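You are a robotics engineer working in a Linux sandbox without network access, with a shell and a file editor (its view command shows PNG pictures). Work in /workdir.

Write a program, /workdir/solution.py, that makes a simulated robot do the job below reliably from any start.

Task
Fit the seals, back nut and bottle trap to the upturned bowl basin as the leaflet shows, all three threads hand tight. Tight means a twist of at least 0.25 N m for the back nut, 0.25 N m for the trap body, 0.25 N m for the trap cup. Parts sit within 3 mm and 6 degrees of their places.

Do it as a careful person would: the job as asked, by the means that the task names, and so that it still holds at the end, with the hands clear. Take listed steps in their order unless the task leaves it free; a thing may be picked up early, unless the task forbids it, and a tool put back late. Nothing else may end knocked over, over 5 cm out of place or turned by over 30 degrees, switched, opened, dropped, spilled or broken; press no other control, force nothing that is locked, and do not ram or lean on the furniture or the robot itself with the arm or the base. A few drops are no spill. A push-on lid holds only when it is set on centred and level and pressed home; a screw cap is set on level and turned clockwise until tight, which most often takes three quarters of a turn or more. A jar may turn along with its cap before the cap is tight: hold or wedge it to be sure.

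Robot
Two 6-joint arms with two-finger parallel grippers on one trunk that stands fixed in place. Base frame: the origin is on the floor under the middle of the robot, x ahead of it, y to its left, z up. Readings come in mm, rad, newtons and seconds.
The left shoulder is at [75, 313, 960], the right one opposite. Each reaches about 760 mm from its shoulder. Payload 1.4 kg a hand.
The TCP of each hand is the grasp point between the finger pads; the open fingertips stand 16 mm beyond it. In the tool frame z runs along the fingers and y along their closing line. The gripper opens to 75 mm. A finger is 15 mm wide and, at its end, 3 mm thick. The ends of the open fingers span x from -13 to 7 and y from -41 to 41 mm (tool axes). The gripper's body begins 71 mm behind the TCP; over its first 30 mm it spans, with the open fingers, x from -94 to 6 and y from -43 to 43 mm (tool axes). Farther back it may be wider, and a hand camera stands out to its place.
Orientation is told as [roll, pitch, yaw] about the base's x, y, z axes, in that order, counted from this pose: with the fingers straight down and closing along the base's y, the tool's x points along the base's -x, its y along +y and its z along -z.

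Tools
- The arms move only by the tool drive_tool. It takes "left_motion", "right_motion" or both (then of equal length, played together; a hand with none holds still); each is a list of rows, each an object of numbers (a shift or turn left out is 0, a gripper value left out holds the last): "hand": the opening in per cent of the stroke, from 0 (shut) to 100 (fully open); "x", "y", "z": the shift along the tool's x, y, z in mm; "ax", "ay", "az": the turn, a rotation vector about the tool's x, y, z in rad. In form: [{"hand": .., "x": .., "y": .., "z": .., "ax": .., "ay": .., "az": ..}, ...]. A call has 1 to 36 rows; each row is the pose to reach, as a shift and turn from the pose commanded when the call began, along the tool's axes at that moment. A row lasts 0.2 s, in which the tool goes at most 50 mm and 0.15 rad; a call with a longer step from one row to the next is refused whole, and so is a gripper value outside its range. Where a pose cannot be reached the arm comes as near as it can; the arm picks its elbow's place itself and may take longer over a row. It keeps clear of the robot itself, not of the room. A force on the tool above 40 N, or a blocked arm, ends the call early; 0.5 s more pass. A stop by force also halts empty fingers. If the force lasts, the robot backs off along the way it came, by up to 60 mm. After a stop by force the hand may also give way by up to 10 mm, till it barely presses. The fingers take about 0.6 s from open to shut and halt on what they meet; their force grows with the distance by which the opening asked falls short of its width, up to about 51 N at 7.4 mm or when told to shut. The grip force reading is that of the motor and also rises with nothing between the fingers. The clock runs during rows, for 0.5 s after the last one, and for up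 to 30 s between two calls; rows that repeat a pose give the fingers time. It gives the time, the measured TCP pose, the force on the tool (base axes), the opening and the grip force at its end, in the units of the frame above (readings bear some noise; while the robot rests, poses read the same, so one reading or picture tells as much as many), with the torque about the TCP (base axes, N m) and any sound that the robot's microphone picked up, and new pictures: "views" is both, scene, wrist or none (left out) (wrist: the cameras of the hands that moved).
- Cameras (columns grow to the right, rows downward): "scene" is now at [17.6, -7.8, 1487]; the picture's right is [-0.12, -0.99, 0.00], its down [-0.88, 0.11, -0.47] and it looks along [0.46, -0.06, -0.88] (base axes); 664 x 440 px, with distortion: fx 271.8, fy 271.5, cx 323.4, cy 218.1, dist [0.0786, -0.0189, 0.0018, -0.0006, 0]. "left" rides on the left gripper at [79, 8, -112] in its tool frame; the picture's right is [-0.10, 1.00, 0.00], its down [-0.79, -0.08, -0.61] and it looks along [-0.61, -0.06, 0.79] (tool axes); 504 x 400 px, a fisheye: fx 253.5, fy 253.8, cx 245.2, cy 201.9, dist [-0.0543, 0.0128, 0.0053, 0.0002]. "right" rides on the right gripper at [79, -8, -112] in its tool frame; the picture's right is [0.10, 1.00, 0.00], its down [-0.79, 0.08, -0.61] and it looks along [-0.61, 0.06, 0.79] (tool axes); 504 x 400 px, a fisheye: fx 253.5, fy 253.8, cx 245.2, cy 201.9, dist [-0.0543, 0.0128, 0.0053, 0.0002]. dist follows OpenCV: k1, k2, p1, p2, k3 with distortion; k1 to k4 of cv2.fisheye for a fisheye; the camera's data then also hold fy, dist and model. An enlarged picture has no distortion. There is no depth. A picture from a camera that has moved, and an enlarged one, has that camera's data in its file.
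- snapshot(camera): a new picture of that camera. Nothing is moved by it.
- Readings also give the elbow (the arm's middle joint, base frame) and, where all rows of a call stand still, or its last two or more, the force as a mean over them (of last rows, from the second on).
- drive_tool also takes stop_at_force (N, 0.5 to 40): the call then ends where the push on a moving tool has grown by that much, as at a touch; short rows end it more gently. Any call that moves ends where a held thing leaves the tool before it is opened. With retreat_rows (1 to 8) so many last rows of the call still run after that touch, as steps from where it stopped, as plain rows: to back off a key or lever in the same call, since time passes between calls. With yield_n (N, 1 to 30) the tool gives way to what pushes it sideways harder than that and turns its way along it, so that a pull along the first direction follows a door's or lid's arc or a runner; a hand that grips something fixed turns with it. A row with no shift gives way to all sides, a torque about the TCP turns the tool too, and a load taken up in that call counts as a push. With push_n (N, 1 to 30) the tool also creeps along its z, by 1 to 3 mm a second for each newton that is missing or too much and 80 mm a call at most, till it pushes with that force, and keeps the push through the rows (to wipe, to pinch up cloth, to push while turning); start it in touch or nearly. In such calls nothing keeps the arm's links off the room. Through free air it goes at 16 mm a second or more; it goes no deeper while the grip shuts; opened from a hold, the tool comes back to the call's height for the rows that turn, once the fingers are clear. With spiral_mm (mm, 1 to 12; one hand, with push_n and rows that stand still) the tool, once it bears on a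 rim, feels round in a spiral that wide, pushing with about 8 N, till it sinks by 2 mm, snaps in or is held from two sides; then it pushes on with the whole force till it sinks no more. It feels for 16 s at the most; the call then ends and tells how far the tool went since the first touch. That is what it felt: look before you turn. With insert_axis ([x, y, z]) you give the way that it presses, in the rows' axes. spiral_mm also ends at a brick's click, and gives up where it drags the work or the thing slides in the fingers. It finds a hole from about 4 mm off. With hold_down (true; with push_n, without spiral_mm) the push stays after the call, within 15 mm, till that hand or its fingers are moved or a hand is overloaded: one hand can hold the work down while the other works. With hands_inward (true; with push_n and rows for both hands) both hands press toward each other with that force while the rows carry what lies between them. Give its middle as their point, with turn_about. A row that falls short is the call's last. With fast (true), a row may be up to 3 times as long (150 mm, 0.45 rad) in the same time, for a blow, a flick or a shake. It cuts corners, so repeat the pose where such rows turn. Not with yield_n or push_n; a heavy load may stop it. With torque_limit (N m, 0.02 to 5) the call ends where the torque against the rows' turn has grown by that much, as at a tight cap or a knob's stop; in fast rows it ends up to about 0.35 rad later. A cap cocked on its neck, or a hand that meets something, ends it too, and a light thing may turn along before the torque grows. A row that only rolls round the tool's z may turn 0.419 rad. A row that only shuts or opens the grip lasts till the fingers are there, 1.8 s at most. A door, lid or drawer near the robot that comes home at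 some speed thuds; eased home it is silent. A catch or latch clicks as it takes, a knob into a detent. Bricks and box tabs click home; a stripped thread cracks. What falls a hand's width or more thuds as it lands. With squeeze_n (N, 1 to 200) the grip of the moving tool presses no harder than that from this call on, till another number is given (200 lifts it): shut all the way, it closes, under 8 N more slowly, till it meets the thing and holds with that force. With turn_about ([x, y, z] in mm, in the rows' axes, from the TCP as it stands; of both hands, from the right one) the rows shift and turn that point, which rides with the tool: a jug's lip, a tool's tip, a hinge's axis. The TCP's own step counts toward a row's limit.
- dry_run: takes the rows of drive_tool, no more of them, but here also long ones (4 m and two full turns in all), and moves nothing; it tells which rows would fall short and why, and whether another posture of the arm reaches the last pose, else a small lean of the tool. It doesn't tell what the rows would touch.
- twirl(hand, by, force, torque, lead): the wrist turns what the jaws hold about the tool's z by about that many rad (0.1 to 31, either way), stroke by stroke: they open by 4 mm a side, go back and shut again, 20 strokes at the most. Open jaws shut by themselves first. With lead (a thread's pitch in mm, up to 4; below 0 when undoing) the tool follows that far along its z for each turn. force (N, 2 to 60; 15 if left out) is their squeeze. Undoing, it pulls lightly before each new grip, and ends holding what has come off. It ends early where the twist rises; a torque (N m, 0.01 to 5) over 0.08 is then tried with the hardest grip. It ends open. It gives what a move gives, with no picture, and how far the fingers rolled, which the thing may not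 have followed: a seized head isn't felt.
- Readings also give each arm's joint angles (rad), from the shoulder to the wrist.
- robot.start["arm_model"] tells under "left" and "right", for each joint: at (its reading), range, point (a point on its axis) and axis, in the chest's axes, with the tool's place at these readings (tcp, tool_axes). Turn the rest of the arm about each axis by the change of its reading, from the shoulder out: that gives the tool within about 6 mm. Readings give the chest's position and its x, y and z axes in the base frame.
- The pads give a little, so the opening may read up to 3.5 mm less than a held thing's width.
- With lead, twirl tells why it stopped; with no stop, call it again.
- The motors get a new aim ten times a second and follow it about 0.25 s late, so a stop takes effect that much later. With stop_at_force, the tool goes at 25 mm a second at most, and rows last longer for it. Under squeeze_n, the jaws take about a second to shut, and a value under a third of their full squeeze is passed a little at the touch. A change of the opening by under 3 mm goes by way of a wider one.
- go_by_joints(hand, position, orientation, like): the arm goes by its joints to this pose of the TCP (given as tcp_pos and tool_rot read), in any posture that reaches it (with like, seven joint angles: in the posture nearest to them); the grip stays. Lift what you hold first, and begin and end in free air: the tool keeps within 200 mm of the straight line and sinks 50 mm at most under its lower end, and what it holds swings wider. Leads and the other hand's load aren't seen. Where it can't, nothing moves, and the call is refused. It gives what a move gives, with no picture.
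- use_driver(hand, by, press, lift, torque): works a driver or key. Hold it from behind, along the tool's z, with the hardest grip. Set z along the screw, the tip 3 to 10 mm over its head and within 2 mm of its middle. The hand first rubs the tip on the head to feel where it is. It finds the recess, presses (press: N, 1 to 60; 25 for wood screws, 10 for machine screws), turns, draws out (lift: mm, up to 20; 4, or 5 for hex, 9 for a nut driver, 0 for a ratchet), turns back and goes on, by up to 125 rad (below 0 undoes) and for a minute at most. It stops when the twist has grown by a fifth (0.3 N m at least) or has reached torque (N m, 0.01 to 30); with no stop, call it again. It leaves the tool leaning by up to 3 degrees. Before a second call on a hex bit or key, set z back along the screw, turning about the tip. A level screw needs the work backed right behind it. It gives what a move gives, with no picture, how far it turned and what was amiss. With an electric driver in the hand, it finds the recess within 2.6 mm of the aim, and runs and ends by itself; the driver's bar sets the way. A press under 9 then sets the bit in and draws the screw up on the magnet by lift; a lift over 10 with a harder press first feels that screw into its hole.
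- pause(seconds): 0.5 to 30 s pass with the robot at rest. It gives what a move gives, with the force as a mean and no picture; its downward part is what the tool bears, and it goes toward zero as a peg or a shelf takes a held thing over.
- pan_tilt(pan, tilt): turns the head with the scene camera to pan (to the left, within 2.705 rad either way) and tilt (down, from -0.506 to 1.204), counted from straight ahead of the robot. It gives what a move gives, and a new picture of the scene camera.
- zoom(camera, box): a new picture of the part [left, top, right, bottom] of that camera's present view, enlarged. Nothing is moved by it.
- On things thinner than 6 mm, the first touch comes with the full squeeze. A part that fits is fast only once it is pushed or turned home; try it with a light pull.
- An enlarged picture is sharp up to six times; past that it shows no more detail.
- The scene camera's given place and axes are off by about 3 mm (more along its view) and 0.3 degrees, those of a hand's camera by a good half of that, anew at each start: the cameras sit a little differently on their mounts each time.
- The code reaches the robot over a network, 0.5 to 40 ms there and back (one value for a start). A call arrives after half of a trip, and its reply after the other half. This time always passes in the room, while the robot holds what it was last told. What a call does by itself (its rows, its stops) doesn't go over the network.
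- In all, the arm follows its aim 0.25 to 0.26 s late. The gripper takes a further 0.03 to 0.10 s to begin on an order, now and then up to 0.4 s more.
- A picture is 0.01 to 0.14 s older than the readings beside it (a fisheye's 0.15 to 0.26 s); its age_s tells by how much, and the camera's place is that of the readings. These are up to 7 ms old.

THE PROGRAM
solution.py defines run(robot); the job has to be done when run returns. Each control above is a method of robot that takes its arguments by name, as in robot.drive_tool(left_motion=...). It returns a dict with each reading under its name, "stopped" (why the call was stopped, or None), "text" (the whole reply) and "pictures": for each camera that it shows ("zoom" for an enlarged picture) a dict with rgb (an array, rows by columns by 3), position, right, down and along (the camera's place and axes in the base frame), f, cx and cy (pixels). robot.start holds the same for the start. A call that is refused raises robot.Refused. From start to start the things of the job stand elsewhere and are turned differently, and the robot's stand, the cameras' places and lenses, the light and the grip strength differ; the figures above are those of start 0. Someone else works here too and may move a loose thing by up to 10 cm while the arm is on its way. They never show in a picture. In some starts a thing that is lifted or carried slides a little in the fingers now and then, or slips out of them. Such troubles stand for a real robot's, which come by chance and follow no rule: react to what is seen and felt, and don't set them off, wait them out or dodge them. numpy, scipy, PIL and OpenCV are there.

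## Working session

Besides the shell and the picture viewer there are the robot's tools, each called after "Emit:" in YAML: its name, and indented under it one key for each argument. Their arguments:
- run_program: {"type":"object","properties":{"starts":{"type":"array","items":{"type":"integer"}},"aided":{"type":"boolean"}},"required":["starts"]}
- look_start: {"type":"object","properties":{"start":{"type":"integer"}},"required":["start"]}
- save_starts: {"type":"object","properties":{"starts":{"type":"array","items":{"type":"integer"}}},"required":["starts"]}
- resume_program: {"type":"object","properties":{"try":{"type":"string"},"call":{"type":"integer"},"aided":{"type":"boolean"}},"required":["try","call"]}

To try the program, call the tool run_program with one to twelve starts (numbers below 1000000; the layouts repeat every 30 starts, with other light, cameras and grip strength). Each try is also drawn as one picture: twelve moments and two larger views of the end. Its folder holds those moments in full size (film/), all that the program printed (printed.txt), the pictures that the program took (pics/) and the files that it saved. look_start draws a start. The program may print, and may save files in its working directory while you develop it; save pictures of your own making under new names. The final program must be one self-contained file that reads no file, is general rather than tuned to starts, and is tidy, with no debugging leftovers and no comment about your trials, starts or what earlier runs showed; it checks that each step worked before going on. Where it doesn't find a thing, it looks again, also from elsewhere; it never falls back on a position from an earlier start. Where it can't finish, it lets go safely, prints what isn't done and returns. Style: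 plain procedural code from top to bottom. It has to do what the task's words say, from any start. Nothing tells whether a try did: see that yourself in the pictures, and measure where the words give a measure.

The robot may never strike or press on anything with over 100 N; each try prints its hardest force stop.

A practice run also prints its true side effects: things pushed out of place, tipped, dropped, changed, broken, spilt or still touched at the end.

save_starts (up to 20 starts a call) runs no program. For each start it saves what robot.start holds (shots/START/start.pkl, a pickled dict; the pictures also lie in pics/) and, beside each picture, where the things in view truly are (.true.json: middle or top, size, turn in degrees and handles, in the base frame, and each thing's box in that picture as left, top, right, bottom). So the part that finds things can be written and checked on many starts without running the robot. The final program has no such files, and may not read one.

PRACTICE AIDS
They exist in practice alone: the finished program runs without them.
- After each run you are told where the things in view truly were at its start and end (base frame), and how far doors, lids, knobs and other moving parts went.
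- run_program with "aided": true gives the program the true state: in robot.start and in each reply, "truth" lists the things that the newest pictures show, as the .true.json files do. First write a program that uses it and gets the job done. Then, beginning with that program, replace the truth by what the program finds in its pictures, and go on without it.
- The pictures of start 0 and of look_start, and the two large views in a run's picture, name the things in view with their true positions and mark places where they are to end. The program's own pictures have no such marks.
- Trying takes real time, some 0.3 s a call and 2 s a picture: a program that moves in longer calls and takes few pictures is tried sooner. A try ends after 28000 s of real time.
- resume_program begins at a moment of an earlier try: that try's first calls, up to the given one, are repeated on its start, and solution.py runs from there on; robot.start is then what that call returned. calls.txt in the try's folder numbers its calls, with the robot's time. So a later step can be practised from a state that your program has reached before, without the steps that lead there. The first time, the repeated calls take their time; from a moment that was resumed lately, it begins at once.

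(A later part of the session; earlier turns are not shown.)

```bash
cd /workdir/dev; cat p6_*.py p7_*.py
```

```text
# ---------------------------------------------------------------- surveying the table

ORDER = ["thick seal", "slip washer", "back nut", "stepped washer", "trap body", "dip tube", "cup seal", "trap cup"]
WASHERS = ["slip washer", "stepped washer", "cup seal"]
BOARD_TOP, RIB_TOP = 9.0, 15.0
ROUGH_TABLE_HEIGHT = 730.0


def least_match(name):
    """The share of its edges that a part on the table shows at the least; the cup mirrors the table."""
    return 0.42 if part_of(name) == "trap cup" else 0.55


def on_level(picture, pixels, height):
    """Where the rays through pixels meet the level plane at a height."""
    camera = camera_pose(picture)
    slopes = (np.asarray(pixels, float) - [picture["cx"], picture["cy"]]) / picture["f"]
    rays = slopes @ camera[:3, :2].T + camera[:3, 2]
    return camera[:3, 3] + rays * (height - camera[2, 3]) / np.minimum(rays[..., 2:], -0.05)


def disc(radius):
    return cv2.getStructuringElement(cv2.MORPH_ELLIPSE, (2 * int(radius) + 1,) * 2)


def opened(mask, radius):
    """The mask without whatever is too narrow for a disc."""
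    return cv2.morphologyEx(mask, cv2.MORPH_OPEN, disc(radius))


def largest_patch(mask):
    _, labels, sizes, _ = cv2.connectedComponentsWithStats(np.uint8(mask))
    return np.uint8(labels == 1 + sizes[1:, cv2.CC_STAT_AREA].argmax())


def head_view(robot, pan):
    """An undistorted picture from the head, with masks of the bare table and of large and small things on it."""
    picture = robot.pan_tilt(pan=pan, tilt=1.0)["pictures"]["scene"]
    lens = np.array([[picture["f"], 0, picture["cx"]], [0, picture["fy"], picture["cy"]], [0, 0, 1]])
    rgb = cv2.GaussianBlur(cv2.undistort(picture["rgb"], lens, np.array(picture["dist"], float)), (0, 0), 0.7)
    colour = np.log(rgb + 15.0)
    green = colour[..., 1] - colour[..., 0]
    table = np.uint8(green > np.percentile(green, [45, 92]) @ [0.55, 0.45])
    outline = cv2.convexHull(cv2.findNonZero(largest_patch(opened(table, 2))))
    top = cv2.fillConvexPoly(np.zeros_like(table), outline, 1)
    even = abs(colour - np.log(cv2.medianBlur(rgb, 35) + 15.0)).max(2) < 0.25
    bare = largest_patch(opened(top & table & even, 1))
    per_mm = picture["f"] / (picture["position"][2] - ROUGH_TABLE_HEIGHT)
    large = opened(top & opened(1 - bare, 55 * per_mm), 30 * per_mm)
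    small = cv2.erode(top, disc(3)) & (1 - bare) & (1 - cv2.dilate(large, disc(18 * per_mm)))
    return {**picture, "rgb": rgb, "per_mm": per_mm, "bare": bare, "large": large, "small": small}


def bare_share(view, middle, radius):
    """How much of a level circle on the table is seen to be bare."""
    angles = np.linspace(0, 2 * math.pi, 24, endpoint=False)
    pixels = project(view, middle + radius * np.c_[np.cos(angles), np.sin(angles), 0 * angles])
    columns, rows = np.clip(np.round(pixels), 0, np.array(view["bare"].shape[::-1]) - 1).astype(int).T
    return view["bare"][rows, columns].mean()


def peaks(field, least, apart):
    """Pixels of the highest places in a field, some way apart."""
    field, found = field.copy(), []
    while field.max() > least and len(found) < 40:
        found.append(cv2.minMaxLoc(field)[3])
        cv2.circle(field, found[-1], int(apart), 0, -1)
    return found


def head_picture(robot, view, middle, radius):
    half = view["f"] * radius / length(middle - view["position"])
    centre = np.clip(project(view, middle), half, np.array(view["bare"].shape[::-1]) - half)
    return robot.zoom(camera="scene", box=np.r_[centre - half, centre + half].tolist())["pictures"]["zoom"]


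def cropped(picture, middle, radius):
    """The piece of a picture about a place, or None if it doesn't show all of it."""
    half = picture["f"] * radius / ((middle - picture["position"]) @ picture["along"])
    left, top, right, bottom = (np.tile(project(picture, middle), 2) + [-half, -half, half, half]).astype(int)
    if min(left, top) < 0 or bottom > picture["rgb"].shape[0] or right > picture["rgb"].shape[1]:
        return None
    return {**picture, "rgb": picture["rgb"][top:bottom, left:right], "cx": picture["cx"] - left, "cy": picture["cy"] - top}


def stack_group(world):
    return BASIN + [(SHAPES[name], pose) for name, pose in world["fitted"].items()]


def find_basin(robot, world, view):
    """The basin is a wide round thing with bare table about it; its size tells the table's height."""
    middles = peaks(cv2.distanceTransform(view["large"], cv2.DIST_L2, 5), 50 * view["per_mm"], 90 * view["per_mm"])
    guesses = [on_level(view, pixel, ROUGH_TABLE_HEIGHT + 25) - UP * 25 for pixel in middles]
    for guess in sorted(guesses, key=lambda place: -bare_share(view, place, 155))[:4]:
        picture = head_picture(robot, view, guess + UP * 40, 160)
        seen, quality, _ = locate(picture, stack_group(world), frame(guess), 70, 0.3 * DEG)
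        note('basin',pic=picture,seen=seen,q=quality)
        if quality > 0.45:
            return frame(seen[:3, 3])
    return None


def fit_resting(view, picture, name, middle, table, bearing):
    """The likeliest place of a part near the line of sight through middle, and how sure it is."""
    shape = SHAPES[name]
    group, centre, spin = [(shape, shape["lie"])], middle_of(name), 0.0 if shape["round"] else 30 * DEG
    level = table + RIB_TOP * (name in WASHERS)

    def resting_at(point, angle):
        point = on_level(picture, project(picture, point), level + centre[2])
        return frame(point, turn(z=angle)) @ frame(-centre)

    guess = resting_at(middle, bearing)
    edges = contour(picture, group, guess)
    if len(edges) < 25:
        return 0.0, guess
    trial = search(picture, edges, guess, 32, 0.0, spin, depths=False)[0]
    trial = resting_at(apply(trial, centre), heading(trial))
    seen, quality, _ = refine(picture, group, trial, trial, np.array([9, 9, 1, 0.005, 0.005, spin + 0.001]), ())
    if name not in WASHERS:
        quality *= min(1.0, 0.35 + bare_share(view, apply(seen, centre * [1, 1, 0]), 45))
    elif bare_share(view, seen[:3, 3], 38) > 0.6:
        level = table
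    return quality, resting_at(apply(seen, centre), heading(seen))


def try_shapes(robot, view, table, fits):
    """Add to each part's list of fits how well its shape matches each small thing in a view."""
    pictures, thickness = [], cv2.GaussianBlur(np.float32(view["small"]), (0, 0), 16 * view["per_mm"])
    for spot in peaks(thickness, 0.25, 42 * view["per_mm"]):
        middle = on_level(view, spot, table + 15)
        if min(length(middle - foot) for foot in ARM_FOOT.values()) > 850:
            continue
        picture = next(filter(None, (cropped(picture, middle, 72) for picture in pictures)), None)
        if picture is None:
            pictures.append(head_picture(robot, view, middle, 170))
            picture = cropped(pictures[-1], middle, 72) or pictures[-1]
        for name in fits:
            bearings = np.arange(0, 360, 30) * DEG if name.endswith("side") else [0.0]
            fits[name] += [fit_resting(view, picture, name, middle, table, bearing) for bearing in bearings]


def share_out(fits, suspect):
    """The best fit for each part, with no two parts in one place; the suspect may have fallen over."""
    shares = []
    for form, way in itertools.product(forms_of(suspect) or [None], (1, -1)):
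        taken = {}
        for name in [name for name in fits if name == form or part_of(name) != suspect][::way]:
            free = [(quality, pose) for quality, pose in fits[name] if quality > 0.4 and all(
                length((apply(pose, middle_of(name)) - apply(place, middle_of(other)))[:2]) > 36
                for other, (_, place) in taken.items())]
            if free:
                taken[name] = max(free, key=lambda fit: fit[0])
        shares.append(taken)
    return max(shares, key=lambda taken: sum(fit[0] - 0.04 * (name not in ORDER) for name, fit in taken.items()))


def map_fixtures(world, view):
    """Cover the foot of the leaflet and the washers' board with upright cylinders."""
    table, rows = world["basin"][2, 3], []
    pixels = np.argwhere(view["large"])[:, ::-1]
    beyond = on_level(view, pixels, table + 25) - apply(world["basin"], UP * 25)
    pixels = pixels[(length(beyond) > 165) & (length(beyond) < 450) & (beyond[:, 0] > -100)]
    for column in np.unique(pixels[:, 0])[::8]:
        foot = on_level(view, (column, pixels[pixels[:, 0] == column, 1].max()), table)
        rows.append((*(foot + 30 * unit((foot - view["position"]) * [1, 1, 0]))[:2], 30.0, table + 270))
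    world["fixtures"] = np.reshape(rows, (-1, 4))
    row = np.array([world["loose"][name][:2, 3] for name in WASHERS
                    if name in world["loose"] and world["loose"][name][2, 3] > table + BOARD_TOP])
    if len(row) == len(WASHERS):
        along = np.linalg.svd(row - row.mean(0))[2]
        world["ribs"] = math.atan2(along[0, 1], along[0, 0])
        world["board"] = np.array([(*(row.mean(0) + [u, v] @ along), 20.0, table + BOARD_TOP)
                                   for u in np.linspace(-102, 102, 9) for v in (-25, 25)])


def survey(robot, world, pans, suspect):
    """Find the basin and the loose parts with the head, turning it through pans until all are clearly seen."""
    parts = [name for name in ORDER if name not in world["fitted"]]
    fits, basin = {name: [] for name in SHAPES if name in parts or part_of(name) == suspect in parts}, None
    for pan in pans:
        view = head_view(robot, pan)
        if basin is None:
            basin = find_basin(robot, world, view)
            if basin is None:
                continue
            world["basin"], world["view"] = basin, view
        try_shapes(robot, view, basin[2, 3], fits)
        found = share_out(fits, suspect)
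        world["loose"] = {name: fit[1] for name, fit in found.items()}
        map_fixtures(world, world["view"])
        note('view', view=view, found=found)
        say('survey', pan, basin[:3, 3], '; '.join(f'{name} {fit[1][0,3]:.0f} {fit[1][1,3]:.0f} h{heading(fit[1])/DEG:.0f} q{fit[0]:.2f}' for name, fit in found.items()), '|', {n: round(float(max([f[0] for f in fits[n]] + [0])), 2) for n in fits if part_of(n) == suspect})
        if sum(fit[0] > least_match(name) for name, fit in found.items()) == len(parts):
            break
    if basin is None:
        raise RuntimeError("the basin is nowhere to be seen")

# ---------------------------------------------------------------- choosing grips

# Width between the fingers, and the height of the fingertips over the part's underside.
GRIPS = {"thick seal": (57, 1.0), "slip washer": (57, -3.0), "back nut": (51, 3.5), "stepped washer": (41, 5.7),
         "trap body": (46, 53.5), "dip tube": (29, 47.0), "cup seal": (55, -3.0), "trap cup": (57, 28.0),
         "trap body on its side": (46, 18.0), "trap body upside down": (55, 52.0), "dip tube on its side": (29, 6.0),
         "trap cup on its side": (57, 19.0), "trap cup upside down": (57, 22.0)}
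# Heights over the table: of a part's underside at the mouth that it has to pass and where it comes to rest,
# and the lowest that the fingertips may go there.
FITS = {"thick seal": (114, 74, 75.5), "slip washer": (114, 83, 85), "back nut": (114, 94, 88),
        "stepped washer": (114, 107, 114), "trap body": (118, 113.2, 0), "dip tube": (172, 136.3, 174),
        "cup seal": (172, 155.7, 157.5), "trap cup": (172, 166.7, 0)}
THREADED = ["back nut", "trap body", "trap cup"]
SLIDING = ["thick seal", "slip washer", "cup seal"]
RINGS = SLIDING + ["back nut", "stepped washer"]
LEAD, THREAD_LENGTH = 2.3 / (2 * math.pi), 6.9
OPEN = 75.0
ROBOT_PLATE = np.array([(43.0, y, 120.0, 900.0) for y in np.arange(-360, 361, 45)])
BEARINGS = np.arange(-150, 151, 10) * DEG
ROLLS = np.array([-90, -75, -60, 60, 75, 90]) * DEG
POSTURES = [(hand, tilt) for hand in ARM_FOOT for tilt in np.arange(17.5, 63, 2.5) * DEG]
TABLE_POSTURES = POSTURES + [(hand, tilt) for hand in ARM_FOOT for tilt in np.arange(-35, 15, 5) * DEG]
TURNING_TILTS = np.array([-42, -20, 0, 20, 35, 48]) * DEG


def tool_for(point, bearing, tilt, roll=0.0):
    """The tool pose whose fingertips reach down to a point; without roll they close level about its vertical."""
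    rotation = turn(z=bearing) @ turn(y=-tilt) @ turn(z=roll) @ FINGERS_DOWN
    tip = rotation @ [7, 0, 16] + 6.5 * max(0.0, 1 - tilt / (45 * DEG)) * turn(z=bearing)[:, 0]
    tip[2] = min(tip[2], rotation[2] @ [-6.5, 0, 13.5])
    return frame(np.asarray(point) - tip, rotation)


def hand_balls(hand, opening=OPEN):
    """Balls (x, y, z, radius) that cover a hand, in tool axes."""
    balls = [(86, 9 if hand == "left" else -9, -122, 20), (45, 0, -125, 20), (-44, 0, -130, 36), (-44, 0, -170, 40)]
    balls += [(x, y, -86, 17) for x in (-80, -44, -8) for y in (-42, 0, 42)]
    for z in (16, 3, -10, -27, -44, -62):
        back, thick = (np.interp(z, FINGER[:, 0], FINGER[:, column]) for column in (1, 2))
        balls += [(x, side * (opening / 2 + thick), z, 0) for x in (7, (7 + back) / 2, back) for side in (-1, 1)]
    return np.array(balls, float)


def stack_top(world):
    return max([TAIL_TOP] + [pose[2, 3] + SHAPES[name]["height"] for name, pose in world["fitted"].items()])


def on_ribs(world, name):
    return name in world["loose"] and world["loose"][name][2, 3] > world["basin"][2, 3] + BOARD_TOP


def posts(world, without=()):
    """Upright cylinders (x, y, radius, top) that cover what stands on the table."""
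    x, y, z = world["basin"][:3, 3]
    rows = [(x, y, r, z + top) for r, top in ((118, 27), (109, 45), (96, 58), (76, 62))]
    if "stack" not in without:
        rows.append((x, y, 44, z + stack_top(world)))
    if not any(on_ribs(world, name) for name in without):
        rows += list(world["board"])
    for name, pose in world["loose"].items():
        if name not in without:
            radius = 40 if name == "trap body" else SHAPES[name]["radius"]
            rows.append((pose[0, 3], pose[1, 3], radius, pose[2, 3] + SHAPES[name]["height"]))
    return np.vstack([rows, world["fixtures"]])


def clearance(world, arm, joints, balls, cylinders):
    """The least distance from an arm to the cylinders or its own plate, or from more than its fingers to the table."""
    tool, points, _ = chain(arm["hand"], joints)
    cylinders = np.vstack([cylinders, ROBOT_PLATE + np.insert(arm["terms"][12:15], 2, 0)])
    links = np.vstack([np.linspace(points[2], points[3], 5), points[4]])
    middles, radii = np.vstack([apply(tool, balls[:, :3]), links]) + arm["terms"][12:15], np.r_[balls[:, 3], [42] * 6]
    aside = length(middles[:, None, :2] - cylinders[:, :2]) - cylinders[:, 2]
    above = middles[:, 2:] - cylinders[:, 3]
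    apart = np.hypot(np.maximum(aside, 0), np.maximum(above, 0)) + np.minimum(np.maximum(aside, above), 0)
    return min((apart - radii[:, None]).min(), (middles[:, 2] - radii - world["basin"][2, 3] + 6)[radii > 0].min())


def ease(world, hand, points, bearing, tilt, balls, cylinders, ample=35.0, roll=0.0):
    """How well an arm can hold its fingertips at these points: 1 with ample room (mm), 0 at its limits."""
    arm, worst = world["arms"][hand], 1.0
    for pose in (tool_for(point, bearing, tilt, roll) for point in points):
        room = room_at(arm, pose)
        if room < -4:
            return -1.0
        joints = joints_at(arm, pose)
        worst = min(worst, (room - 3) / ample, (clearance(world, arm, joints, balls, cylinders) - 4) / 22)
    return min(worst, worst * (1 - 0.15 * abs(joints[5]) - 0.15 * abs(joints[4] - math.pi / 2)))


def easiest(world, postures, points, without, bearings=BEARINGS, worths=1.0):
    """For each hand and tilt, the best ease of holding the fingertips at the points, and its bearing."""
    balls, cylinders, found = {hand: hand_balls(hand) for hand in ARM_FOOT}, posts(world, without), {}
    for hand, tilt in postures:
        eases = np.array([ease(world, hand, points, bearing, tilt, balls[hand], cylinders) for bearing in bearings])
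        found[hand, tilt] = max(zip(np.minimum(eases, eases * worths), bearings))
    return found


def pick_height(world, name):
    return GRIPS[name][1] if on_ribs(world, name) else max(1.0, GRIPS[name][1])


def ways_to_take(world, name, postures, along=None):
    """The nut is taken by its flats, a washer between the ribs that it lies on, and a lying part along its axis.

    A hand that has just failed twice is the second choice.
    """
    place, bearings, worths = world["loose"][name], BEARINGS, 1.0
    points = [place[:3, 3] + UP * height for height in (pick_height(world, name), SHAPES[name]["height"] + 35)]
    if pick_height(world, name) < 0:
        along = world["ribs"] + np.arange(45, 360, 90) * DEG
    elif SHAPES[name]["flats"]:
        along = heading(place) + np.arange(30, 360, 60) * DEG
    if along is not None:
        bearings = np.add.outer(along, np.array([-17, -9, 0, 9, 17]) * DEG).ravel()
        worths = np.tile([0.5, 0.85, 1, 0.85, 0.5], len(along))
    return {(hand, tilt): (min(easy, 0.1) if hand == world["shunned"] else easy, bearing)
            for (hand, tilt), (easy, bearing) in easiest(world, postures, points, [name], bearings, worths).items()}


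def ways_to_fit(world, name):
    heights = max(FITS[name][0], stack_top(world)) + 20, FITS[name][1] + 4
    points = [apply(world["basin"], UP * (height + GRIPS[name][1])) for height in heights]
    return {posture: way for posture, way in easiest(world, POSTURES, points, [name, "stack"]).items() if way[0] > 0}


def plan_move(world, name, fitting, busy=None):
    """The best way to take a part straight to the stack: ease, hand, tilt and both bearings."""
    plans = [(min(taking, fitting[hand, tilt][0]), hand, tilt, bearing, fitting[hand, tilt][1])
             for (hand, tilt), (taking, bearing) in ways_to_take(world, name, fitting).items()]
    return max(plans, default=(-1.0, None, 0.0, 0.0, 0.0),
               key=lambda plan: min(plan[0], 0.8) * (1 - 0.8 * abs(plan[2] - 30 * DEG) + 0.08 * (plan[1] == busy)))


def free_spots(world, name, near):
    """Places on the bare table with room for a part, the nearest first."""
    cylinders, view = posts(world, [name]), world["view"]
    spots = [np.array([x, y, world["basin"][2, 3]]) for x in range(240, 760, 35) for y in range(-630, 631, 35)]
    spots = [spot for spot in spots if (length(cylinders[:, :2] - spot[:2]) - cylinders[:, 2]).min() > 50
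             and min(bare_share(view, spot, radius) for radius in (20, 55)) > 0.9]
    return sorted(spots, key=lambda spot: length(spot - near))


def way_to_set_down(world, name, posture, spot):
    return easiest(world, [posture], [spot + UP * (GRIPS[name][1] + up) for up in (1, 40)], [name])[posture]


def plan_relay(world, name, fitting):
    """Where to set a part down on the way, so that it can be taken again in a grip that reaches the stack.

    Gives the hand, tilt and bearing to take it by, the spot, and the bearing there.
    """
    takes = ways_to_take(world, name, TABLE_POSTURES)
    posture = max(takes, key=lambda posture: min(takes[posture][0], 0.6) - 0.25 * abs(posture[1] - 30 * DEG))
    plans, few = [], dict(list(fitting.items())[::2])
    for spot in free_spots(world, name, world["basin"][:3, 3] - [60, 0, 0]) if takes[posture][0] > -0.15 else ():
        setting, bearing = way_to_set_down(world, name, posture, spot)
        if setting > min(0.1, takes[posture][0]):
            there = {**world, "loose": {**world["loose"], name: frame(spot, turn(z=bearing + 30 * DEG))}}
            plans.append((min(plan_move(there, name, few)[0], setting + 0.3), -len(plans), spot, bearing))
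            if plans[-1][0] > 0.7 or len(plans) > 50:
                break
    if not plans or max(plans)[0] <= 0:
        raise RuntimeError("neither arm can bring it to the basin")
    return (*posture, takes[posture][1], *max(plans)[2:])


def plan_pull(world, name):
    """The best way to hook the shut fingertips over the near wall of a far ring; a rolled hand reaches farthest.

    Gives its ease, the hand, the hook's place from the ring's origin, the pull, and the hand's bearing, tilt and roll.
    """
    shape, place, cylinders = SHAPES[name], world["loose"][name][:3, 3], posts(world, [name])
    hand = min(ARM_FOOT, key=lambda hand: length(place - ARM_FOOT[hand]))
    bearing, balls = math.atan2(*(place - ARM_FOOT[hand])[1::-1]), hand_balls(hand, 0.0)
    plans = [(-1.0, hand, None, None, ())]
    for far, swing in itertools.product((90, 60, 30), (0.0, 0.5, -0.5)):
        pull = -far * turn(z=bearing + swing)[:, 0]
        track = np.linspace(place, place + pull, 5)[1:, None, :2]
        if (length(track - cylinders[:, :2]) - cylinders[:, 2]).min() < shape["radius"] + 10:
            continue
        for short, tilt, roll in itertools.product((0.3, 0.45, 0.6), np.arange(46, 62, 3) * DEG, ROLLS):
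            hook = UP * (shape["height"] - 4) - turn(z=bearing)[:, 0] * short * shape["radius"]
            easy = ease(world, hand, [place + hook, place + hook + pull], bearing, tilt, balls, cylinders, roll=roll)
            plans.append((min(easy, 0.2) * (1.4 - tilt) * (1 - short), hand, hook, pull, (bearing, tilt, roll)))
        if max(plan[0] for plan in plans) > 0:
            break
    return max(plans, key=lambda plan: plan[0])


def plan_turn_over(world, form):
    """How to take a fallen part so that it can be swung a quarter turn toward upright, or else be laid down better.

    Gives the hand, tilt and bearing to take it by, the swing, and a spot and bearing that allow any tilt.
    """
    plans, postures = [], list(itertools.product(ARM_FOOT, TURNING_TILTS))
    for side, first in ((1, TURNING_TILTS[0]), (-1, TURNING_TILTS[-1])):
        along = None if SHAPES[form]["round"] else [heading(world["loose"][form]) + side * 90 * DEG]
        for (hand, tilt), (easy, bearing) in ways_to_take(world, form, postures, along).items():
            swing = side * 90 * DEG * (tilt == first)
            plans.append((min(easy, 0.6) * (3 if swing else 1), hand, tilt, bearing, swing))
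    easy, hand, tilt, bearing, swing = max(plans)
    balls, cylinders, places = hand_balls(hand), posts(world, [form]), []
    for spot in free_spots(world, form, ARM_FOOT[hand])[:30]:
        points = [spot + UP * height for height in (15, 80)]
        places += [(min(ease(world, hand, points, onto, slant, balls, cylinders) for slant in TURNING_TILTS[[0, -1]]),
                    -len(places), onto, spot.tolist()) for onto in BEARINGS]
        if max(places)[0] > 0.45:
            break
    if easy <= 0 or not places or max(places)[0] <= 0:
        raise RuntimeError("it has fallen over, and neither arm can stand it up")
    return hand, tilt, bearing, swing, np.array(max(places)[3]), max(places)[2]


def plan_strokes(world, name, busy):
    """The best way to turn a part on the stack: hand, tilt, and the bearings where a stroke begins and ends."""
    point = apply(world["basin"], UP * (world["fitted"][name][2, 3] + GRIPS[name][1] - 3))
    cylinders, plans = posts(world, [name, "stack"]), []
    for hand, tilt in POSTURES[::2]:
        balls = hand_balls(hand)
        eases = [ease(world, hand, [point], bearing, tilt, balls, cylinders, 70.0) for bearing in BEARINGS]
        for steps in (6, 12) if SHAPES[name]["flats"] else (4, 6, 9, 12):
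            plans += [(min(0.6, *eases[index:index + steps + 1]) * (1 + 0.04 * steps - 0.3 * tilt + 0.1 * (hand == busy)),
                       hand, tilt, BEARINGS[index + steps], BEARINGS[index]) for index in range(len(BEARINGS) - steps)]
    if max(plans)[0] <= 0:
        raise RuntimeError("neither arm can turn it")
    return max(plans)[1:]
```

```bash
cd /workdir/dev; head -300 p8_*.py
```

```text
# ---------------------------------------------------------------- looking with a hand

def fingers(arm):
    return [({"tint": "plain", "opening": arm["opening"]}, tool_now(arm))]


def stack_things(world, stack):
    return [(shape, stack @ placing) for shape, placing in stack_group(world)]


def see_stack(arm, world, picture, guess, spread, blockers=()):
    """The basin's pose as this arm sees it, and its firmness."""
    best, wide = (guess, 0.0, None), max(20, 1.6 * spread)
    for start, width, slant in ((guess, spread, min(spread / 4, 6)), (guess, wide, min(wide / 4, 6)), (None, 16, 8)):
        sight = locate(picture, stack_group(world), best[0] if start is None else start, width, slant * DEG,
                       fingers(arm) + list(blockers), 4 * DEG)
        note('stack', arm, pic=picture, seen=sight[0], guess=guess, q=sight[1], F=sight[2], fitted=dict(world['fitted']), blockers=[b[1] for b in blockers])
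        say('  stack', gap(guess, sight[0])[:3], np.degrees(gap(guess, sight[0])[3:]), sight[1])
        if sight[1] > best[1] + 0.05:
            best = sight
        if best[1] > 0.5 + 0.006 * spread:
            break
    if best[1] < 0.45:
        raise RuntimeError("the basin isn't where it stood")
    return best[0], best[2]


def see_loose(arm, name, place, spread):
    """A loose part's pose as this arm sees it, and its firmness."""
    shape = SHAPES[name]
    picture = hand_picture(arm, apply(place, middle_of(name)), shape["radius"] + shape["height"] / 3 + spread + 8)
    seen, quality, firmness = locate(picture, [(shape, shape["lie"])], place, spread, 1.5 * DEG, fingers(arm),
                                     0.0 if shape["round"] else (10 + 0.75 * spread) * DEG)
    note('part', arm, name=name, pic=picture, seen=seen, guess=place, q=quality, F=firmness)
    say('  part', name, gap(place, seen)[:3], np.degrees(gap(place, seen)[3:]), quality, truth(name))
    if quality < least_match(name):
        raise RuntimeError("it isn't where it lay")
    return seen, firmness


def see_load(arm, picture, blockers=()):
    """Renew where the held part sits in the hand, unless the fingers and the blockers hide it."""
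    shape, tool, best = SHAPES[arm["load"]], tool_now(arm), (None, 0.35)
    group, blockers = [(shape, shape["lie"])], fingers(arm) + list(blockers)
    if len(contour(picture, group, tool @ arm["hold"], blockers)) < 25:
        best = tool @ arm["hold"], 1.0
    for spread, slant, spin in ((4, 4 * DEG, 4 * DEG), (12, 16 * DEG, 30 * DEG)):
        seen, quality, _ = locate(picture, group, tool @ arm["hold"], spread, slant, blockers,
                                  spin if shape["flats"] else 0.0)
        note('held', arm, name=arm["load"], pic=picture, seen=seen, guess=tool @ arm["hold"], q=quality)
        say('  held', gap(arm["hold"], inverse(tool) @ seen)[:3], np.degrees(gap(arm["hold"], inverse(tool) @ seen)[3:]), quality, arm['opening'])
        if quality > best[1] + 0.05:
            best = seen, quality
        if best[1] > 0.66:
            break
    if best[0] is None or not grips(arm, arm["load"]):
        raise RuntimeError("it doesn't sit in the hand as it did")
    arm["hold"] = inverse(tool) @ best[0]


def see_load_and_stack(arm, world, stack, spread):
    """Look at the held part and the stack in one picture; gives the stack's pose and its firmness."""
    shape, part = SHAPES[arm["load"]], tool_now(arm) @ arm["hold"]
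    middle = min(load_height(arm, stack), stack_top(world)) - 10 + shape["height"] / 3
    picture = hand_picture(arm, apply(stack, UP * middle), 58 + shape["height"] / 3)
    seen, firmness = see_stack(arm, world, picture, stack, spread, [(shape, part)])
    see_load(arm, picture, stack_things(world, seen))
    return seen, firmness


def see_fitted(arm, world, name, placing, stack, spread):
    """Look for a part near a placing on the stack; gives the stack's pose, the part's placing and how sure that is."""
    shape = SHAPES[name]
    under = {"fitted": {other: pose for other, pose in world["fitted"].items() if other != name}}
    picture = hand_picture(arm, apply(stack, UP * (placing[2, 3] + shape["height"] / 3 - 8)),
                           52 + shape["height"] / 3 + spread)
    stack = see_stack(arm, under, picture, stack, spread, [(shape, stack @ placing)])[0]
    blockers = fingers(arm) + stack_things(under, stack)
    doubt = np.array([0.3, 0.3, 5, 0.005, 0.005, 0.2] if name in THREADED else [1.2, 1.2, 5, 0.025, 0.025, 0.2])
    fits = [refine(picture, [(shape, frame())], stack @ raised(placing, up) @ frame(rotation=turn(z=spin)),
                   stack @ placing, doubt, blockers)
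            for up in (-3, 0, 3) for spin in (np.arange(-30, 30, 12) * DEG if shape["flats"] else [0.0])]
    seen, sureness, _ = max(fits, key=lambda fit: fit[1] - 0.02 * abs(gap(stack @ placing, fit[0])[2]))
    note('fitted', arm, name=name, pic=picture, seen=seen, stack=stack, q=sureness, fitted=under['fitted'])
    say('  fitted', name, (inverse(stack) @ seen)[:3, 3], np.degrees(heading(seen)), sureness, truth(name))
    return stack, frame((inverse(stack) @ seen)[:3, 3], turn(z=heading(inverse(stack) @ seen))), sureness


def views_of_stack(world, hand):
    """Tool poses well within an arm's reach from which its camera sees the stack, and how far back they stand."""
    top = apply(world["basin"], UP * (stack_top(world) + 60))
    balls, cylinders = hand_balls(hand), posts(world)
    for back in range(0, 300, 40):
        views = [(top - turn(z=bearing)[:, 0] * back, bearing, tilt)
                 for bearing in np.arange(-90, 91, 10) * DEG for tilt in np.arange(15, 60, 10) * DEG]
        views = [view for view in views if ease(world, hand, view[:1], *view[1:], balls, cylinders, 60.0) > 0.3]
        if len(views) > 5:
            return [tool_for(*view) for view in views], back
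    raise RuntimeError("the hand can't get a view of the basin")


def calibrate(world, hand):
    """Learn where a hand's camera sits from the sight of its fingers, and how the arm errs from views of the basin."""
    arm, spreads = take_over(world, hand), [32, 12, 10]
    arm["terms"], arm["doubt"] = np.zeros(15), np.diag(ARM_DOUBT ** 2)
    for share in (0.5, 0.17, 0.83, 0.35, 0.65, 0.0):
        views, back = views_of_stack(world, hand)
        travel(arm, world, views[int(share * len(views))])
        if len(spreads) == 3:
            tool = tool_now(arm)
            seen, quality, _ = locate(hand_picture(arm, apply(tool, (0, 0, -3)), 56),
                                      [(finger_pair(arm["opening"]), frame())], tool, 7, 0.1 * DEG)
            say('  fingers', (inverse(tool) @ seen)[:3, 3], quality)
            if quality > 0.7:
                arm["mount"] = frame(-(inverse(tool) @ seen)[:3, 3]) @ arm["mount"]
        picture = hand_picture(arm, apply(world["basin"], UP * (stack_top(world) - 25)), 65 + spreads[0] + back / 4)
        with contextlib.suppress(RuntimeError):
            learn(arm, *see_stack(arm, world, picture, world["basin"], spreads[0]), world["basin"][:3, 3], (1, 1, 1))
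            del spreads[0]
        if not spreads:
            say('  terms', hand, back, np.degrees(arm["terms"][:6]), arm["terms"][12:])
            return
    raise RuntimeError("the hand's camera doesn't find the basin")


# ---------------------------------------------------------------- handling a part

PARKED = {"left": ((230, 500, 990), 30 * DEG), "right": ((230, -500, 990), -30 * DEG)}


def shoulder_arc(arm, joints, depths):
    """Joint angles that lower the hand by these depths with the shoulder alone."""
    reach = length(chain(arm["hand"], joints)[0][:2, 3] - ARM_FOOT[arm["hand"]][:2]) - SHOULDER
    return joints + np.outer(depths, [0, 1 / reach, 0, 0, 0, 0])


def rise(arm, pose, height):
    """Joint angles from a tool pose up to a height: straight up while the arm reaches, then by the shoulder alone."""
    path, least = [joints_at(arm, pose)], min(5.0, room_at(arm, pose))
    for up in np.arange(15, height - pose[2, 3] + 7, 15):
        if room_at(arm, raised(pose, up)) < least:
            return path + list(shoulder_arc(arm, path[-1], -np.arange(15, height - pose[2, 3] - up + 22, 15)))
        path.append(joints_at(arm, raised(pose, up)))
    return path


def travel(arm, world, goal):
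    """Go to a tool pose: up, across by the joints at the lowest clear height, and down."""
    start, balls = tool_now(arm), hand_balls(arm["hand"], arm["opening"]) + [0, 0, 0, 1]
    cylinders = np.vstack([posts(world), (0, 0, 2000, world["basin"][2, 3] + 50)])
    if arm["load"]:
        balls = np.vstack([balls, np.r_[apply(arm["hold"], UP * 20), 36]])
    routes = []
    for height in min(start[2, 3], goal[2, 3]) + np.arange(0, 300, 20):
        up, down = rise(arm, start, height), rise(arm, goal, height)[::-1]
        count = int(max(abs(down[0] - up[-1]) / [0.07, 0.07, 0.09, 0.12, 0.12, 0.12])) + 2
        across = np.linspace(up[-1], down[0], count)
        room = min(clearance(world, arm, joints, balls, cylinders) for joints in across)
        routes.append((room - 0.5 * len(routes), [*up[1:], up[-1], *across, down[0], *down]))
        if room > 25:
            break
    arm["parked"] = False
    say('  travel', arm['hand'], goal[:3, 3], len(routes), max(route[0] for route in routes))
    drive(arm, max(routes, key=lambda route: route[0])[1])


def park(arm, world):
    if not arm["parked"]:
        travel(arm, world, tool_for(*PARKED[arm["hand"]], 0.0))
        arm["parked"] = True


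def busy_hand(world):
    return next((hand for hand, arm in world["arms"].items() if not arm["parked"]), None)


def take_over(world, hand):
    """Give the table to one arm."""
    if busy_hand(world) not in (None, hand):
        park(world["arms"][busy_hand(world)], world)
    return world["arms"][hand]


def grips(arm, name):
    return -5 < arm["opening"] - GRIPS[name][0] < 8


def shut(arm, name, force):
    send(arm, [arm["aim"]] * 4, grip=0.0, squeeze_n=force)
    say('  grip', arm['opening'], arm['reply'][arm['hand'] + '_finger_force'])
    if not grips(arm, name):
        raise RuntimeError("the fingers missed it")


def let_go(arm):
    """Take the strain out of the arm, so that it stays put, and open the fingers."""
    arm["load"] = None
    send(arm, [resting(arm, arm["aim"], arm["read"])] * 2)
    send(arm, [arm["aim"]] * 4, grip=OPEN)


def grasp(arm, name, place, goal):
    """Go down to a tool pose, take the part that lies at place and lift it."""
    drive(arm, line(arm, goal, 5))
    settle(arm, goal, 1.0)
    shut(arm, name, 60)
    tool = tool_now(arm)
    arm["load"] = name
    squared = wrapped(heading(tool) + 90 * DEG - heading(place), math.pi)
    arm["hold"] = inverse(tool) @ place @ frame(rotation=turn(z=squared))
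    arm["hold"][1, 3] = 0
    drive(arm, line(arm, raised(tool, 30), 8))
    see_load(arm, hand_picture(arm, apply(tool_now(arm) @ arm["hold"], middle_of(name)), 50))


def pick(arm, world, name, tilt, bearing):
    """Close in on a loose part by sight and take it."""
    shape, place, tips = SHAPES[name], world["loose"][name], pick_height(world, name)
    travel(arm, world, tool_for(place[:3, 3] + UP * (shape["height"] + 30), bearing, tilt))
    for spread in (26, 6):
        seen, firmness = see_loose(arm, name, place, spread)
        if not shape["round"]:
            bearing += wrapped(heading(seen) - heading(place), 60 * DEG)
        place = learn(arm, seen, firmness, world["loose"][name][:3, 3], (8, 8, 2.5))
        if spread > 6:
            nearer = tool_for(place[:3, 3] + UP * (max(tips, shape["height"] - 10) + 14), bearing, tilt)
            drive(arm, line(arm, nearer, 8))
    del world["loose"][name]
    grasp(arm, name, place, tool_for(place[:3, 3] + UP * tips, bearing, tilt))


def pull_nearer(world, name, hand, hook, pull, angles):
    """Hook the shut fingertips over a ring that lies beyond any grip, pull it in, and see where it has got to."""
    arm, place = take_over(world, hand), world["loose"][name]
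    travel(arm, world, tool_for(place[:3, 3] + hook + UP * 30 + pull / 4, *angles))
    send(arm, [arm["aim"]] * 4, grip=0.0, squeeze_n=10)
    for spread, height in ((26, 12), (6, 8)):
        place = learn(arm, *see_loose(arm, name, place, spread), world["loose"][name][:3, 3], (8, 8, 2.5))
        drive(arm, line(arm, tool_for(place[:3, 3] + hook + UP * height, *angles), 5))
    start, end = (tool_for(place[:3, 3] + hook + way, *angles) for way in (0.0, pull))
    say('  above', gap(start, tool_now(arm))[:3], room_at(arm, start))
    push = -UP * (1.0 + 4 * WEIGHTS.get(name, 0.2))
    follow(arm, line(arm, start, 2), push)
    say('  hooked', gap(start, tool_now(arm))[:3], truth(name))
    follow(arm, line(arm, end, 4, start), push)
    say('  pulled', gap(end, tool_now(arm))[:3], truth(name))
    drive(arm, line(arm, raised(frame(-0.1 * pull) @ end, 30), 5))
    seen = see_loose(arm, name, frame(0.6 * pull) @ place, 26)[0]
    world["loose"][name] = frame([*seen[:2, 3], world["basin"][2, 3]], turn(z=heading(seen)))
    let_go(arm)


def load_height(arm, base):
    return (inverse(base) @ tool_now(arm) @ arm["hold"])[2, 3]


def carrying_pose(arm, base, height, tilt, bearing):
    """The tool pose that puts the held part on the axis of a base pose, with its underside at a height."""
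    rotation = tool_for(np.zeros(3), bearing, tilt)[:3, :3]
    rotation = turn(*np.cross(rotation @ arm["hold"][:3, 2], base[:3, 2])) @ rotation
    return frame(apply(base, UP * height) - rotation @ arm["hold"][:3, 3], rotation)


def sink(arm, base, floor, limit, drift=0.0):
    """Lower the held part to a height over a base pose, pressing up to limit (N) where it sticks.

    Each step also goes sideways by drift (mm, base axes), and the push leans that way.
    """
    rotation, press = tool_now(arm)[:3, :3], 0.0
    for _ in range(20):
        before = load_height(arm, base)
        if before < floor + 1 or press > limit:
            break
        step = min(before - floor, 4 if press else 12)
        place = apply(tool_now(arm), arm["hold"][:3, 3]) - UP * step + drift
        follow(arm, line(arm, frame(place - rotation @ arm["hold"][:3, 3], rotation), 3), press * (0.4 * drift - UP))
        say('    sink', press, before, load_height(arm, base))
        press = 0.0 if before - load_height(arm, base) > 0.45 * step else press + 1.0
    anchor_aim(arm)


def set_down(arm, world, spot, tilt, bearing):
    """Stand the held part on a free spot of the table."""
    name = arm["load"]
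    travel(arm, world, carrying_pose(arm, frame(spot), 18, tilt, bearing))
    sink(arm, frame(spot), -8, 1.0)
    part = tool_now(arm) @ arm["hold"]
    let_go(arm)
    world["loose"][name], world["at stack"] = frame([*part[:2, 3], spot[2]], turn(z=heading(part))), None
    say('  set down', spot, part[:3, 3], truth(name))


def turn_over(world, form):
    """Take a fallen part and put it down on a free spot, a quarter turn nearer to upright if the arm can."""
    hand, tilt, bearing, swing, spot, onto = plan_turn_over(world, form)
    say('# turn over', form, hand, np.degrees([tilt, bearing, swing, onto]), spot)
    arm, shape = take_over(world, hand), SHAPES[part_of(form)]
    pick(arm, world, form, tilt, bearing)
    if swing:
        upright = tool_for(np.zeros(3), 0.0, tilt + swing)[:3, :3].T
```

```bash
cd /workdir/dev; tail -n +301 p8_*.py; cat rec.py
```

```text
        below = shape["radius"] if SHAPES[form]["round"] else shape["height"] / 2
        arm["hold"] = frame(apply(arm["hold"], middle_of(form)) - upright[:, 2] * below, upright)
    set_down(arm, world, spot, tilt + swing, onto)


def line_up(arm, world, stack, aside, tilt, bearing):
    """Bring the held part by sight onto the shoulder's arc that passes aside of the middle of the stack's mouth."""
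    mouth = FITS[arm["load"]][0]
    for attempt in range(6):
        stack = see_load_and_stack(arm, world, stack, 4)[0]
        hover = np.clip(load_height(arm, stack) - mouth, 2.5, 5.0)
        entry = frame(aside) @ carrying_pose(arm, stack, mouth, tilt, bearing)
        if room_at(arm, entry) < -1:
            raise RuntimeError("it has swung too far in the fingers")
        goal = tool_at(arm, shoulder_arc(arm, joints_at(arm, entry), [-hover])[0])
        miss = gap(tool_now(arm) @ arm["hold"], goal @ arm["hold"])
        say('  miss', miss[:3], np.degrees(miss[3:]), hover)
        if length(miss[:3] * [1, 1, 0.3]) < 0.5 + 0.12 * attempt and length(miss[3:5]) < 1.5 * DEG:
            break
        settle(arm, goal, 0.4, arm["hold"][:3, 3])
    return stack


def put_on(arm, world, tilt, bearing):
    """Thread the held part onto the stack and let it go once it is seen to be down.

    A slanting hand yields outward when the part meets resistance, which jams a flat part on the near side of the
    thread and frees it on the far side; so flat parts are kept inward.
    """
    name, top = arm["load"], stack_top(world)
    mouth, rest, lowest = FITS[name]
    outward, flat = turn(z=bearing)[:, 0], name in RINGS
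    travel(arm, world, carrying_pose(arm, world["basin"], top + 22, tilt, bearing))
    world["at stack"] = name
    stack = learn(arm, *see_load_and_stack(arm, world, world["basin"], 9), world["basin"][:3, 3], (1.2, 1.2, 1.2))
    above, near = (carrying_pose(arm, stack, height, tilt, bearing) for height in (top + 11, mouth + 5))
    drive(arm, line(arm, above, 5) + line(arm, near, 5, above))
    settle(arm, near, 0.6, arm["hold"][:3, 3])
    entered = False
    for aside in (0, 0, -0.9, 0.9, -1.6, 1.6):
        if not entered:
            stack = line_up(arm, world, stack, outward * (aside - 0.6 * flat), tilt, bearing)
            say('  truth', truth(name))
            follow(arm, shoulder_arc(arm, joints_now(arm), [2, 4, 6, 8]))
        floor = max(rest + (2 if name in SLIDING else -1.5), lowest - apply(inverse(arm["hold"]), (7, 0, 16))[2])
        sink(arm, stack, max(floor, mouth - 9) if name in SLIDING else floor, 4.5 if entered else 3.0, -outward * flat)
        if name in SLIDING:
            sink(arm, stack, floor, 0.0, -outward)
        stack = see_load_and_stack(arm, world, stack, 5)[0]
        placing = inverse(stack) @ tool_now(arm) @ arm["hold"]
        say('  put', turn(z=-bearing) @ stack[:3, :3] @ placing[:3, 3], np.degrees(lean(placing)), floor, truth(name))
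        entered = length(placing[:2, 3]) < min(3.0, 2 * (mouth - 1.2 - placing[2, 3]))
        down = placing[2, 3] < max(max(rest, floor) + 2.5, (mouth - 8) * (name in SLIDING))
        if entered and down and lean(placing) < 5 * DEG:
            let_go(arm)
            return
        goal = carrying_pose(arm, stack, placing[2, 3] + 1 if entered else mouth + 4, tilt, bearing)
        follow(arm, line(arm, goal, 3), rest=not entered)
    raise RuntimeError("it won't go onto the stack")


def hover_over_stack(arm, world, tilt, bearing, height):
    travel(arm, world, tool_for(apply(world["basin"], UP * (height + 22)), bearing, tilt))


def check_seat(arm, world, name, tilt, bearing):
    """Look whether a part that was let go over the stack sits in its place, and put it on anew if it hangs there."""
    shape, rest, top = SHAPES[name], FITS[name][1], stack_top(world)
    hover_over_stack(arm, world, tilt, bearing, max(top, rest + shape["height"]))
    stack, placing, sureness = see_fitted(arm, world, name, frame(UP * rest), world["basin"], 8)
    if sureness > 0.5 and abs(placing[2, 3] - rest) < 2.5:
        placing[2, 3] = rest
        world["fitted"][name] = placing
        return True
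    guess = stack @ frame(UP * (top + rest) / 2)
    picture = hand_picture(arm, apply(guess, UP * shape["height"] / 2), 65 + shape["height"] / 3)
    seen, quality, _ = locate(picture, [(shape, frame())], guess, (top - rest) / 2 + 8, 24 * DEG,
                              fingers(arm) + stack_things(world, stack), 30 * DEG if shape["flats"] else 0.0)
    note('part', arm, name=name, pic=picture, seen=seen, guess=guess, q=quality)
    say('  hanging', (inverse(stack) @ seen)[:3, 3], np.degrees(lean(seen)), quality)
    if quality < 0.5:
        world["at stack"] = None
        raise RuntimeError("it is neither seen on the table nor on the stack")
    tips = max(seen[2, 3] + GRIPS[name][1], stack[2, 3] + FITS[name][2])
    grasp(arm, name, seen, tool_for([*seen[:2, 3], tips], bearing, tilt))
    put_on(arm, world, tilt, bearing)
    return False


def fit(world, name):
    """Bring a part to its seat on the stack, by way of the table if no one grip reaches both places."""
    fitting = ways_to_fit(world, name)
    if not fitting:
        raise RuntimeError("neither arm reaches the top of the basin")
    if world["at stack"] == name or name not in world["loose"]:
        (hand, tilt), (_, onto) = max(fitting.items(), key=lambda way: way[1][0])
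        arm = take_over(world, hand)
    else:
        for _ in range(3 if name in RINGS else 0):
            if max(ways_to_take(world, name, TABLE_POSTURES).values())[0] < 0.05:
                easy, *plan = plan_pull(world, name)
                say('# pull', name, easy, plan[:3], np.degrees(plan[3]))
                if easy > 0:
                    pull_nearer(world, name, *plan)
        limits = [max(ways.values())[0] - 0.08 for ways in (fitting, ways_to_take(world, name, TABLE_POSTURES))]
        if plan_move(world, name, fitting)[0] < min(0.2, *limits):
            hand, tilt, bearing, spot, onto = plan_relay(world, name, fitting)
            say('# relay', name, hand, np.degrees([tilt, bearing, onto]), spot)
            arm = take_over(world, hand)
            pick(arm, world, name, tilt, bearing)
            set_down(arm, world, spot, tilt, onto)
        easy, hand, tilt, bearing, onto = plan_move(world, name, fitting, busy_hand(world))
        say('#', name, easy, hand, np.degrees([tilt, bearing, onto]))
        if easy < -0.15:
            raise RuntimeError("neither arm can bring it to the basin")
        arm = take_over(world, hand)
        pick(arm, world, name, tilt, bearing)
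        put_on(arm, world, tilt, onto)
    if not any(check_seat(arm, world, name, tilt, onto) for _ in range(3)):
        raise RuntimeError("it won't stay in its seat")


# ---------------------------------------------------------------- turning a thread

TIGHT_TWIST = 0.42


def turn_held(arm, centre, angle, press, **options):
    """Screw a gripped part clockwise about its axis, which passes centre (tool axes); gives the twist (N m) at the end."""
    start = tool_now(arm)
    angles = np.linspace(0, angle, int(angle / (5 * DEG)) + 2)[1:]
    path = [raised(spun(start, apply(start, centre), -turned), -LEAD * turned) for turned in angles]
    if follow(arm, [joints_at(arm, pose) for pose in path], -UP * press, **options)[0]:
        return math.inf
    return arm["reply"][arm["hand"] + "_ft_torque"][2]


def stroke(arm, centre, last, slack, press):
    """Turn a gripped part to the bearing last: by slack in one go, then in small steps. Gives True once it is tight."""
    angle = min(slack, wrapped(heading(tool_now(arm)) - last))
    if angle > 8 * DEG:
        twist = turn_held(arm, centre, angle, press, torque_limit=0.6)
        say('   turn', np.degrees(angle), twist)
        arm["idle twists"].append(min(twist, 0.4))
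    twists = []
    while wrapped(heading(tool_now(arm)) - last) > 5 * DEG and len(twists) < 30:
        twists.append(turn_held(arm, centre, 6 * DEG, press) - np.median(arm["idle twists"]))
        say('   step', np.degrees(heading(tool_now(arm))), twists[-1], np.median(arm["idle twists"]), truth(None))
        if twists[-1] > TIGHT_TWIST or (len(twists) > 3 and min(twists[-4:]) > 0.75 * TIGHT_TWIST):
            return True
    return False


def tighten(world, name):
    """Screw a part down stroke by stroke until the twist rises, and see that it has come down all the way."""
    hand, tilt, first, last = plan_strokes(world, name, busy_hand(world))
    say('# strokes', name, hand, np.degrees([tilt, first, last]))
    arm, placing, home = take_over(world, hand), world["fitted"][name], FITS[name][1] - THREAD_LENGTH
    hover_over_stack(arm, world, tilt, first, stack_top(world))
    stack, lowest, turned, press, tight = world["basin"], placing[2, 3], 0.0, 1.0, False
    for count in range(70):
        if count < 2 or count % 4 == 1 or tight:
            stack, seen, sureness = see_fitted(arm, world, name, placing, stack, 4 if count else 8)
            if sureness > 0.5:
                press = 2.5 if seen[2, 3] > lowest + 1.2 else 1.0
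                placing = world["fitted"][name] = frame(UP * max(seen[2, 3], lowest - 0.4), seen[:3, :3])
            if tight:
                break
        point = apply(stack, UP * (placing[2, 3] + GRIPS[name][1]))
        if count:
            settle(arm, tool_for(point, begin, tilt), 1.5)
            shut(arm, name, 60)
            before, centre = heading(tool_now(arm)), apply(inverse(tool_now(arm)), point) * [1, 0, 1]
            tight = stroke(arm, centre, last, (min(lowest, placing[2, 3]) - home) / LEAD - 70 * DEG, press)
            after = heading(tool_now(arm))
            turned += wrapped(before - after)
            lowest, height = (max(home, z - wrapped(before - after) * LEAD) for z in (lowest, placing[2, 3]))
            placing = world["fitted"][name] = frame(UP * height, turn(z=after + 30 * DEG - heading(stack)))
            say('   stroke', count, np.degrees([before, after, turned]), height, truth(name))
            let_go(arm)
        begin = first
        if SHAPES[name]["flats"]:
            begin += wrapped(heading(stack @ placing) + 50 * DEG - first, 60 * DEG) - 20 * DEG
        if turned > 1.7 * THREAD_LENGTH / LEAD:
            break
        if not count:
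            above = tool_for(apply(stack, UP * (stack_top(world) + 15)), begin, tilt)
            drive(arm, line(arm, above, 8) + line(arm, tool_for(point, begin, tilt), 8, above))
        elif not tight:
            bearings = np.linspace(after, begin, int(abs(begin - after) / (6.5 * DEG)) + 2)[1:]
            drive(arm, [joints_at(arm, tool_for(point, bearing, tilt)) for bearing in bearings])
    if not tight:
        raise RuntimeError("it turns without getting tight")
    if placing[2, 3] > home + 1.8:
        raise RuntimeError("it is stuck before it is down")
    placing[2, 3] = home


# ---------------------------------------------------------------- the job

PANS = [(-0.1, 0.25, -0.45), (0.1, -0.35, 0.45), (-0.25, 0.3, -0.6), (0.0, 0.5, -0.5), (-0.15, 0.2, -0.4)]


def withdraw(world):
    """Stand down whatever a hand holds, open the fingers and take the arms away from the table."""
    for arm in world["arms"].values():
        anchor_aim(arm)
        if arm["load"] and grips(arm, arm["load"]):
            tilt = np.clip(math.atan2(-arm["hold"][0, 2], -arm["hold"][2, 2]), -20 * DEG, 50 * DEG)
            arm["hold"][:3, :3] = tool_for(np.zeros(3), 0.0, tilt)[:3, :3].T
            for spot in free_spots(world, arm["load"], tool_now(arm)[:3, 3] - [80, 0, 0]):
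                easy, bearing = way_to_set_down(world, arm["load"], (arm["hand"], tilt), spot)
                if easy > 0.3:
                    set_down(arm, world, spot, tilt, bearing)
                    break
        if not arm["parked"]:
            let_go(arm)
            park(arm, world)


def take_stock(robot, world, pans, suspect):
    """Clear the hands away and survey the table; stand the suspect part up if it has fallen over."""
    for _ in range(5):
        withdraw(world)
        survey(robot, world, pans, suspect)
        fallen = [form for form in world["loose"] if form not in ORDER]
        if not fallen:
            return
        turn_over(world, fallen[0])
    raise RuntimeError("it won't stand up")


def run(robot):
    world = {"arms": {hand: new_arm(robot, hand) for hand in ARM_FOOT}, "fitted": {}, "loose": {}, "at stack": None,
             "ribs": 0.0, "board": np.zeros((0, 4)), "shunned": None}
    steps = [(calibrate, "right"), (calibrate, "left")]
    steps += [(work, name) for name in ORDER for work in (fit, tighten) if work is fit or name in THREADED]
    failures = 0
    for arm in world["arms"].values():
        with contextlib.suppress(RuntimeError):
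            anchor_aim(arm)
            drive(arm, line(arm, tool_for(*PARKED[arm["hand"]], 0.0), 45), grip=OPEN)
    while steps and failures < len(PANS):
        work, name = steps[0]
        try:
            if failures or "basin" not in world:
                take_stock(robot, world, PANS[failures], name)
            work(world, name)
            steps, failures, world["shunned"] = steps[1:], 0, None
            say('## done', work.__name__, name, truth(name))
        except (RuntimeError, robot.Refused) as trouble:
            print(f"Trouble at the step {work.__name__} ({name}): {trouble}.")
            say('## FAILED', work.__name__, name, trouble)
            failures += 1
            world["shunned"] = busy_hand(world) if failures > 1 else None
    for _ in range(3):
        with contextlib.suppress(RuntimeError, robot.Refused):
            withdraw(world)
    if steps:
        print("Not done: " + ", ".join(f"{work.__name__} ({name})" for work, name in steps) + ".")
    else:
        print("All parts are seen in their seats, and all three threads were felt to be tight.")

import pickle, time, os
np.set_printoptions(suppress=True,linewidth=250,formatter={"float":lambda v:"%.2f"%v})
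LOG=[]; TRUTH={}; NOTES=[]; SAID=[]; CLOCK=[0.0]
def light(r):
    return {k:v for k,v in r.items() if k!='pictures'}
class Rec:
    def __init__(s,robot):
        s.r=robot; s.start=robot.start; s.Refused=robot.Refused; LOG.append(('start',{},robot.start,None)); s.see(robot.start)
    def see(s,r):
        for t in r.get('truth',[]): TRUTH[t['name']]=dict(t,call=len(LOG))
        CLOCK[0]=r.get('t',CLOCK[0])
    def __getattr__(s,n):
        f=getattr(s.r,n)
        def g(**k):
            r=f(**k); s.see(r); LOG.append((n,k,light(r) if k.get('camera') in('left','right') else r,dict(tag=None))); return r
        return g
def truth(n):
    if n is None:
        t=TRUTH.get('bowl basin'); return t and (t['centre'][:2],t['yaw'])
    t=TRUTH.get(n); return t and f"T{t['centre'][:2]} z{t['foot_top_z'][0]-725:.0f} yaw{t['yaw']:.0f} tilt{t['tilt']}"+('' if t['call']>=len(LOG)-1 else ' old')
def note(kind,arm=None,**k):
    if kind=='start': return
    if arm: k.update(tool=tool_now(arm),hand=arm['hand'],opening=arm['opening'],read=arm['read'],terms=arm['terms'],mount=arm['mount'])
    NOTES.append(dict(k,kind=kind,call=len(LOG)-1))
def say(*a):
    SAID.append(f"{CLOCK[0]:.0f}s c{len(LOG)-1} n{len(NOTES)-1} "+' '.join('%.2f'%x if isinstance(x,(float,np.floating)) else str(x) for x in a))
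def dump():
    open('trace.txt','w').write('\n'.join(SAID)+f'\ncpu {time.process_time():.0f}\n')
    pickle.dump(LOG,open('log.pkl','wb')); pickle.dump(NOTES,open('notes.pkl','wb'))
job=run
def run(robot):
    try: job(Rec(robot))
    finally: dump()
cv2.setNumThreads(1)
import ctypes
    for _n in ('scipy_openblas_set_num_threads64_','scipy_openblas_set_num_threads','openblas_set_num_threads','openblas_set_num_threads64_'):
        try: getattr(ctypes.CDLL(_l),_n)(1)
        except Exception: pass
```

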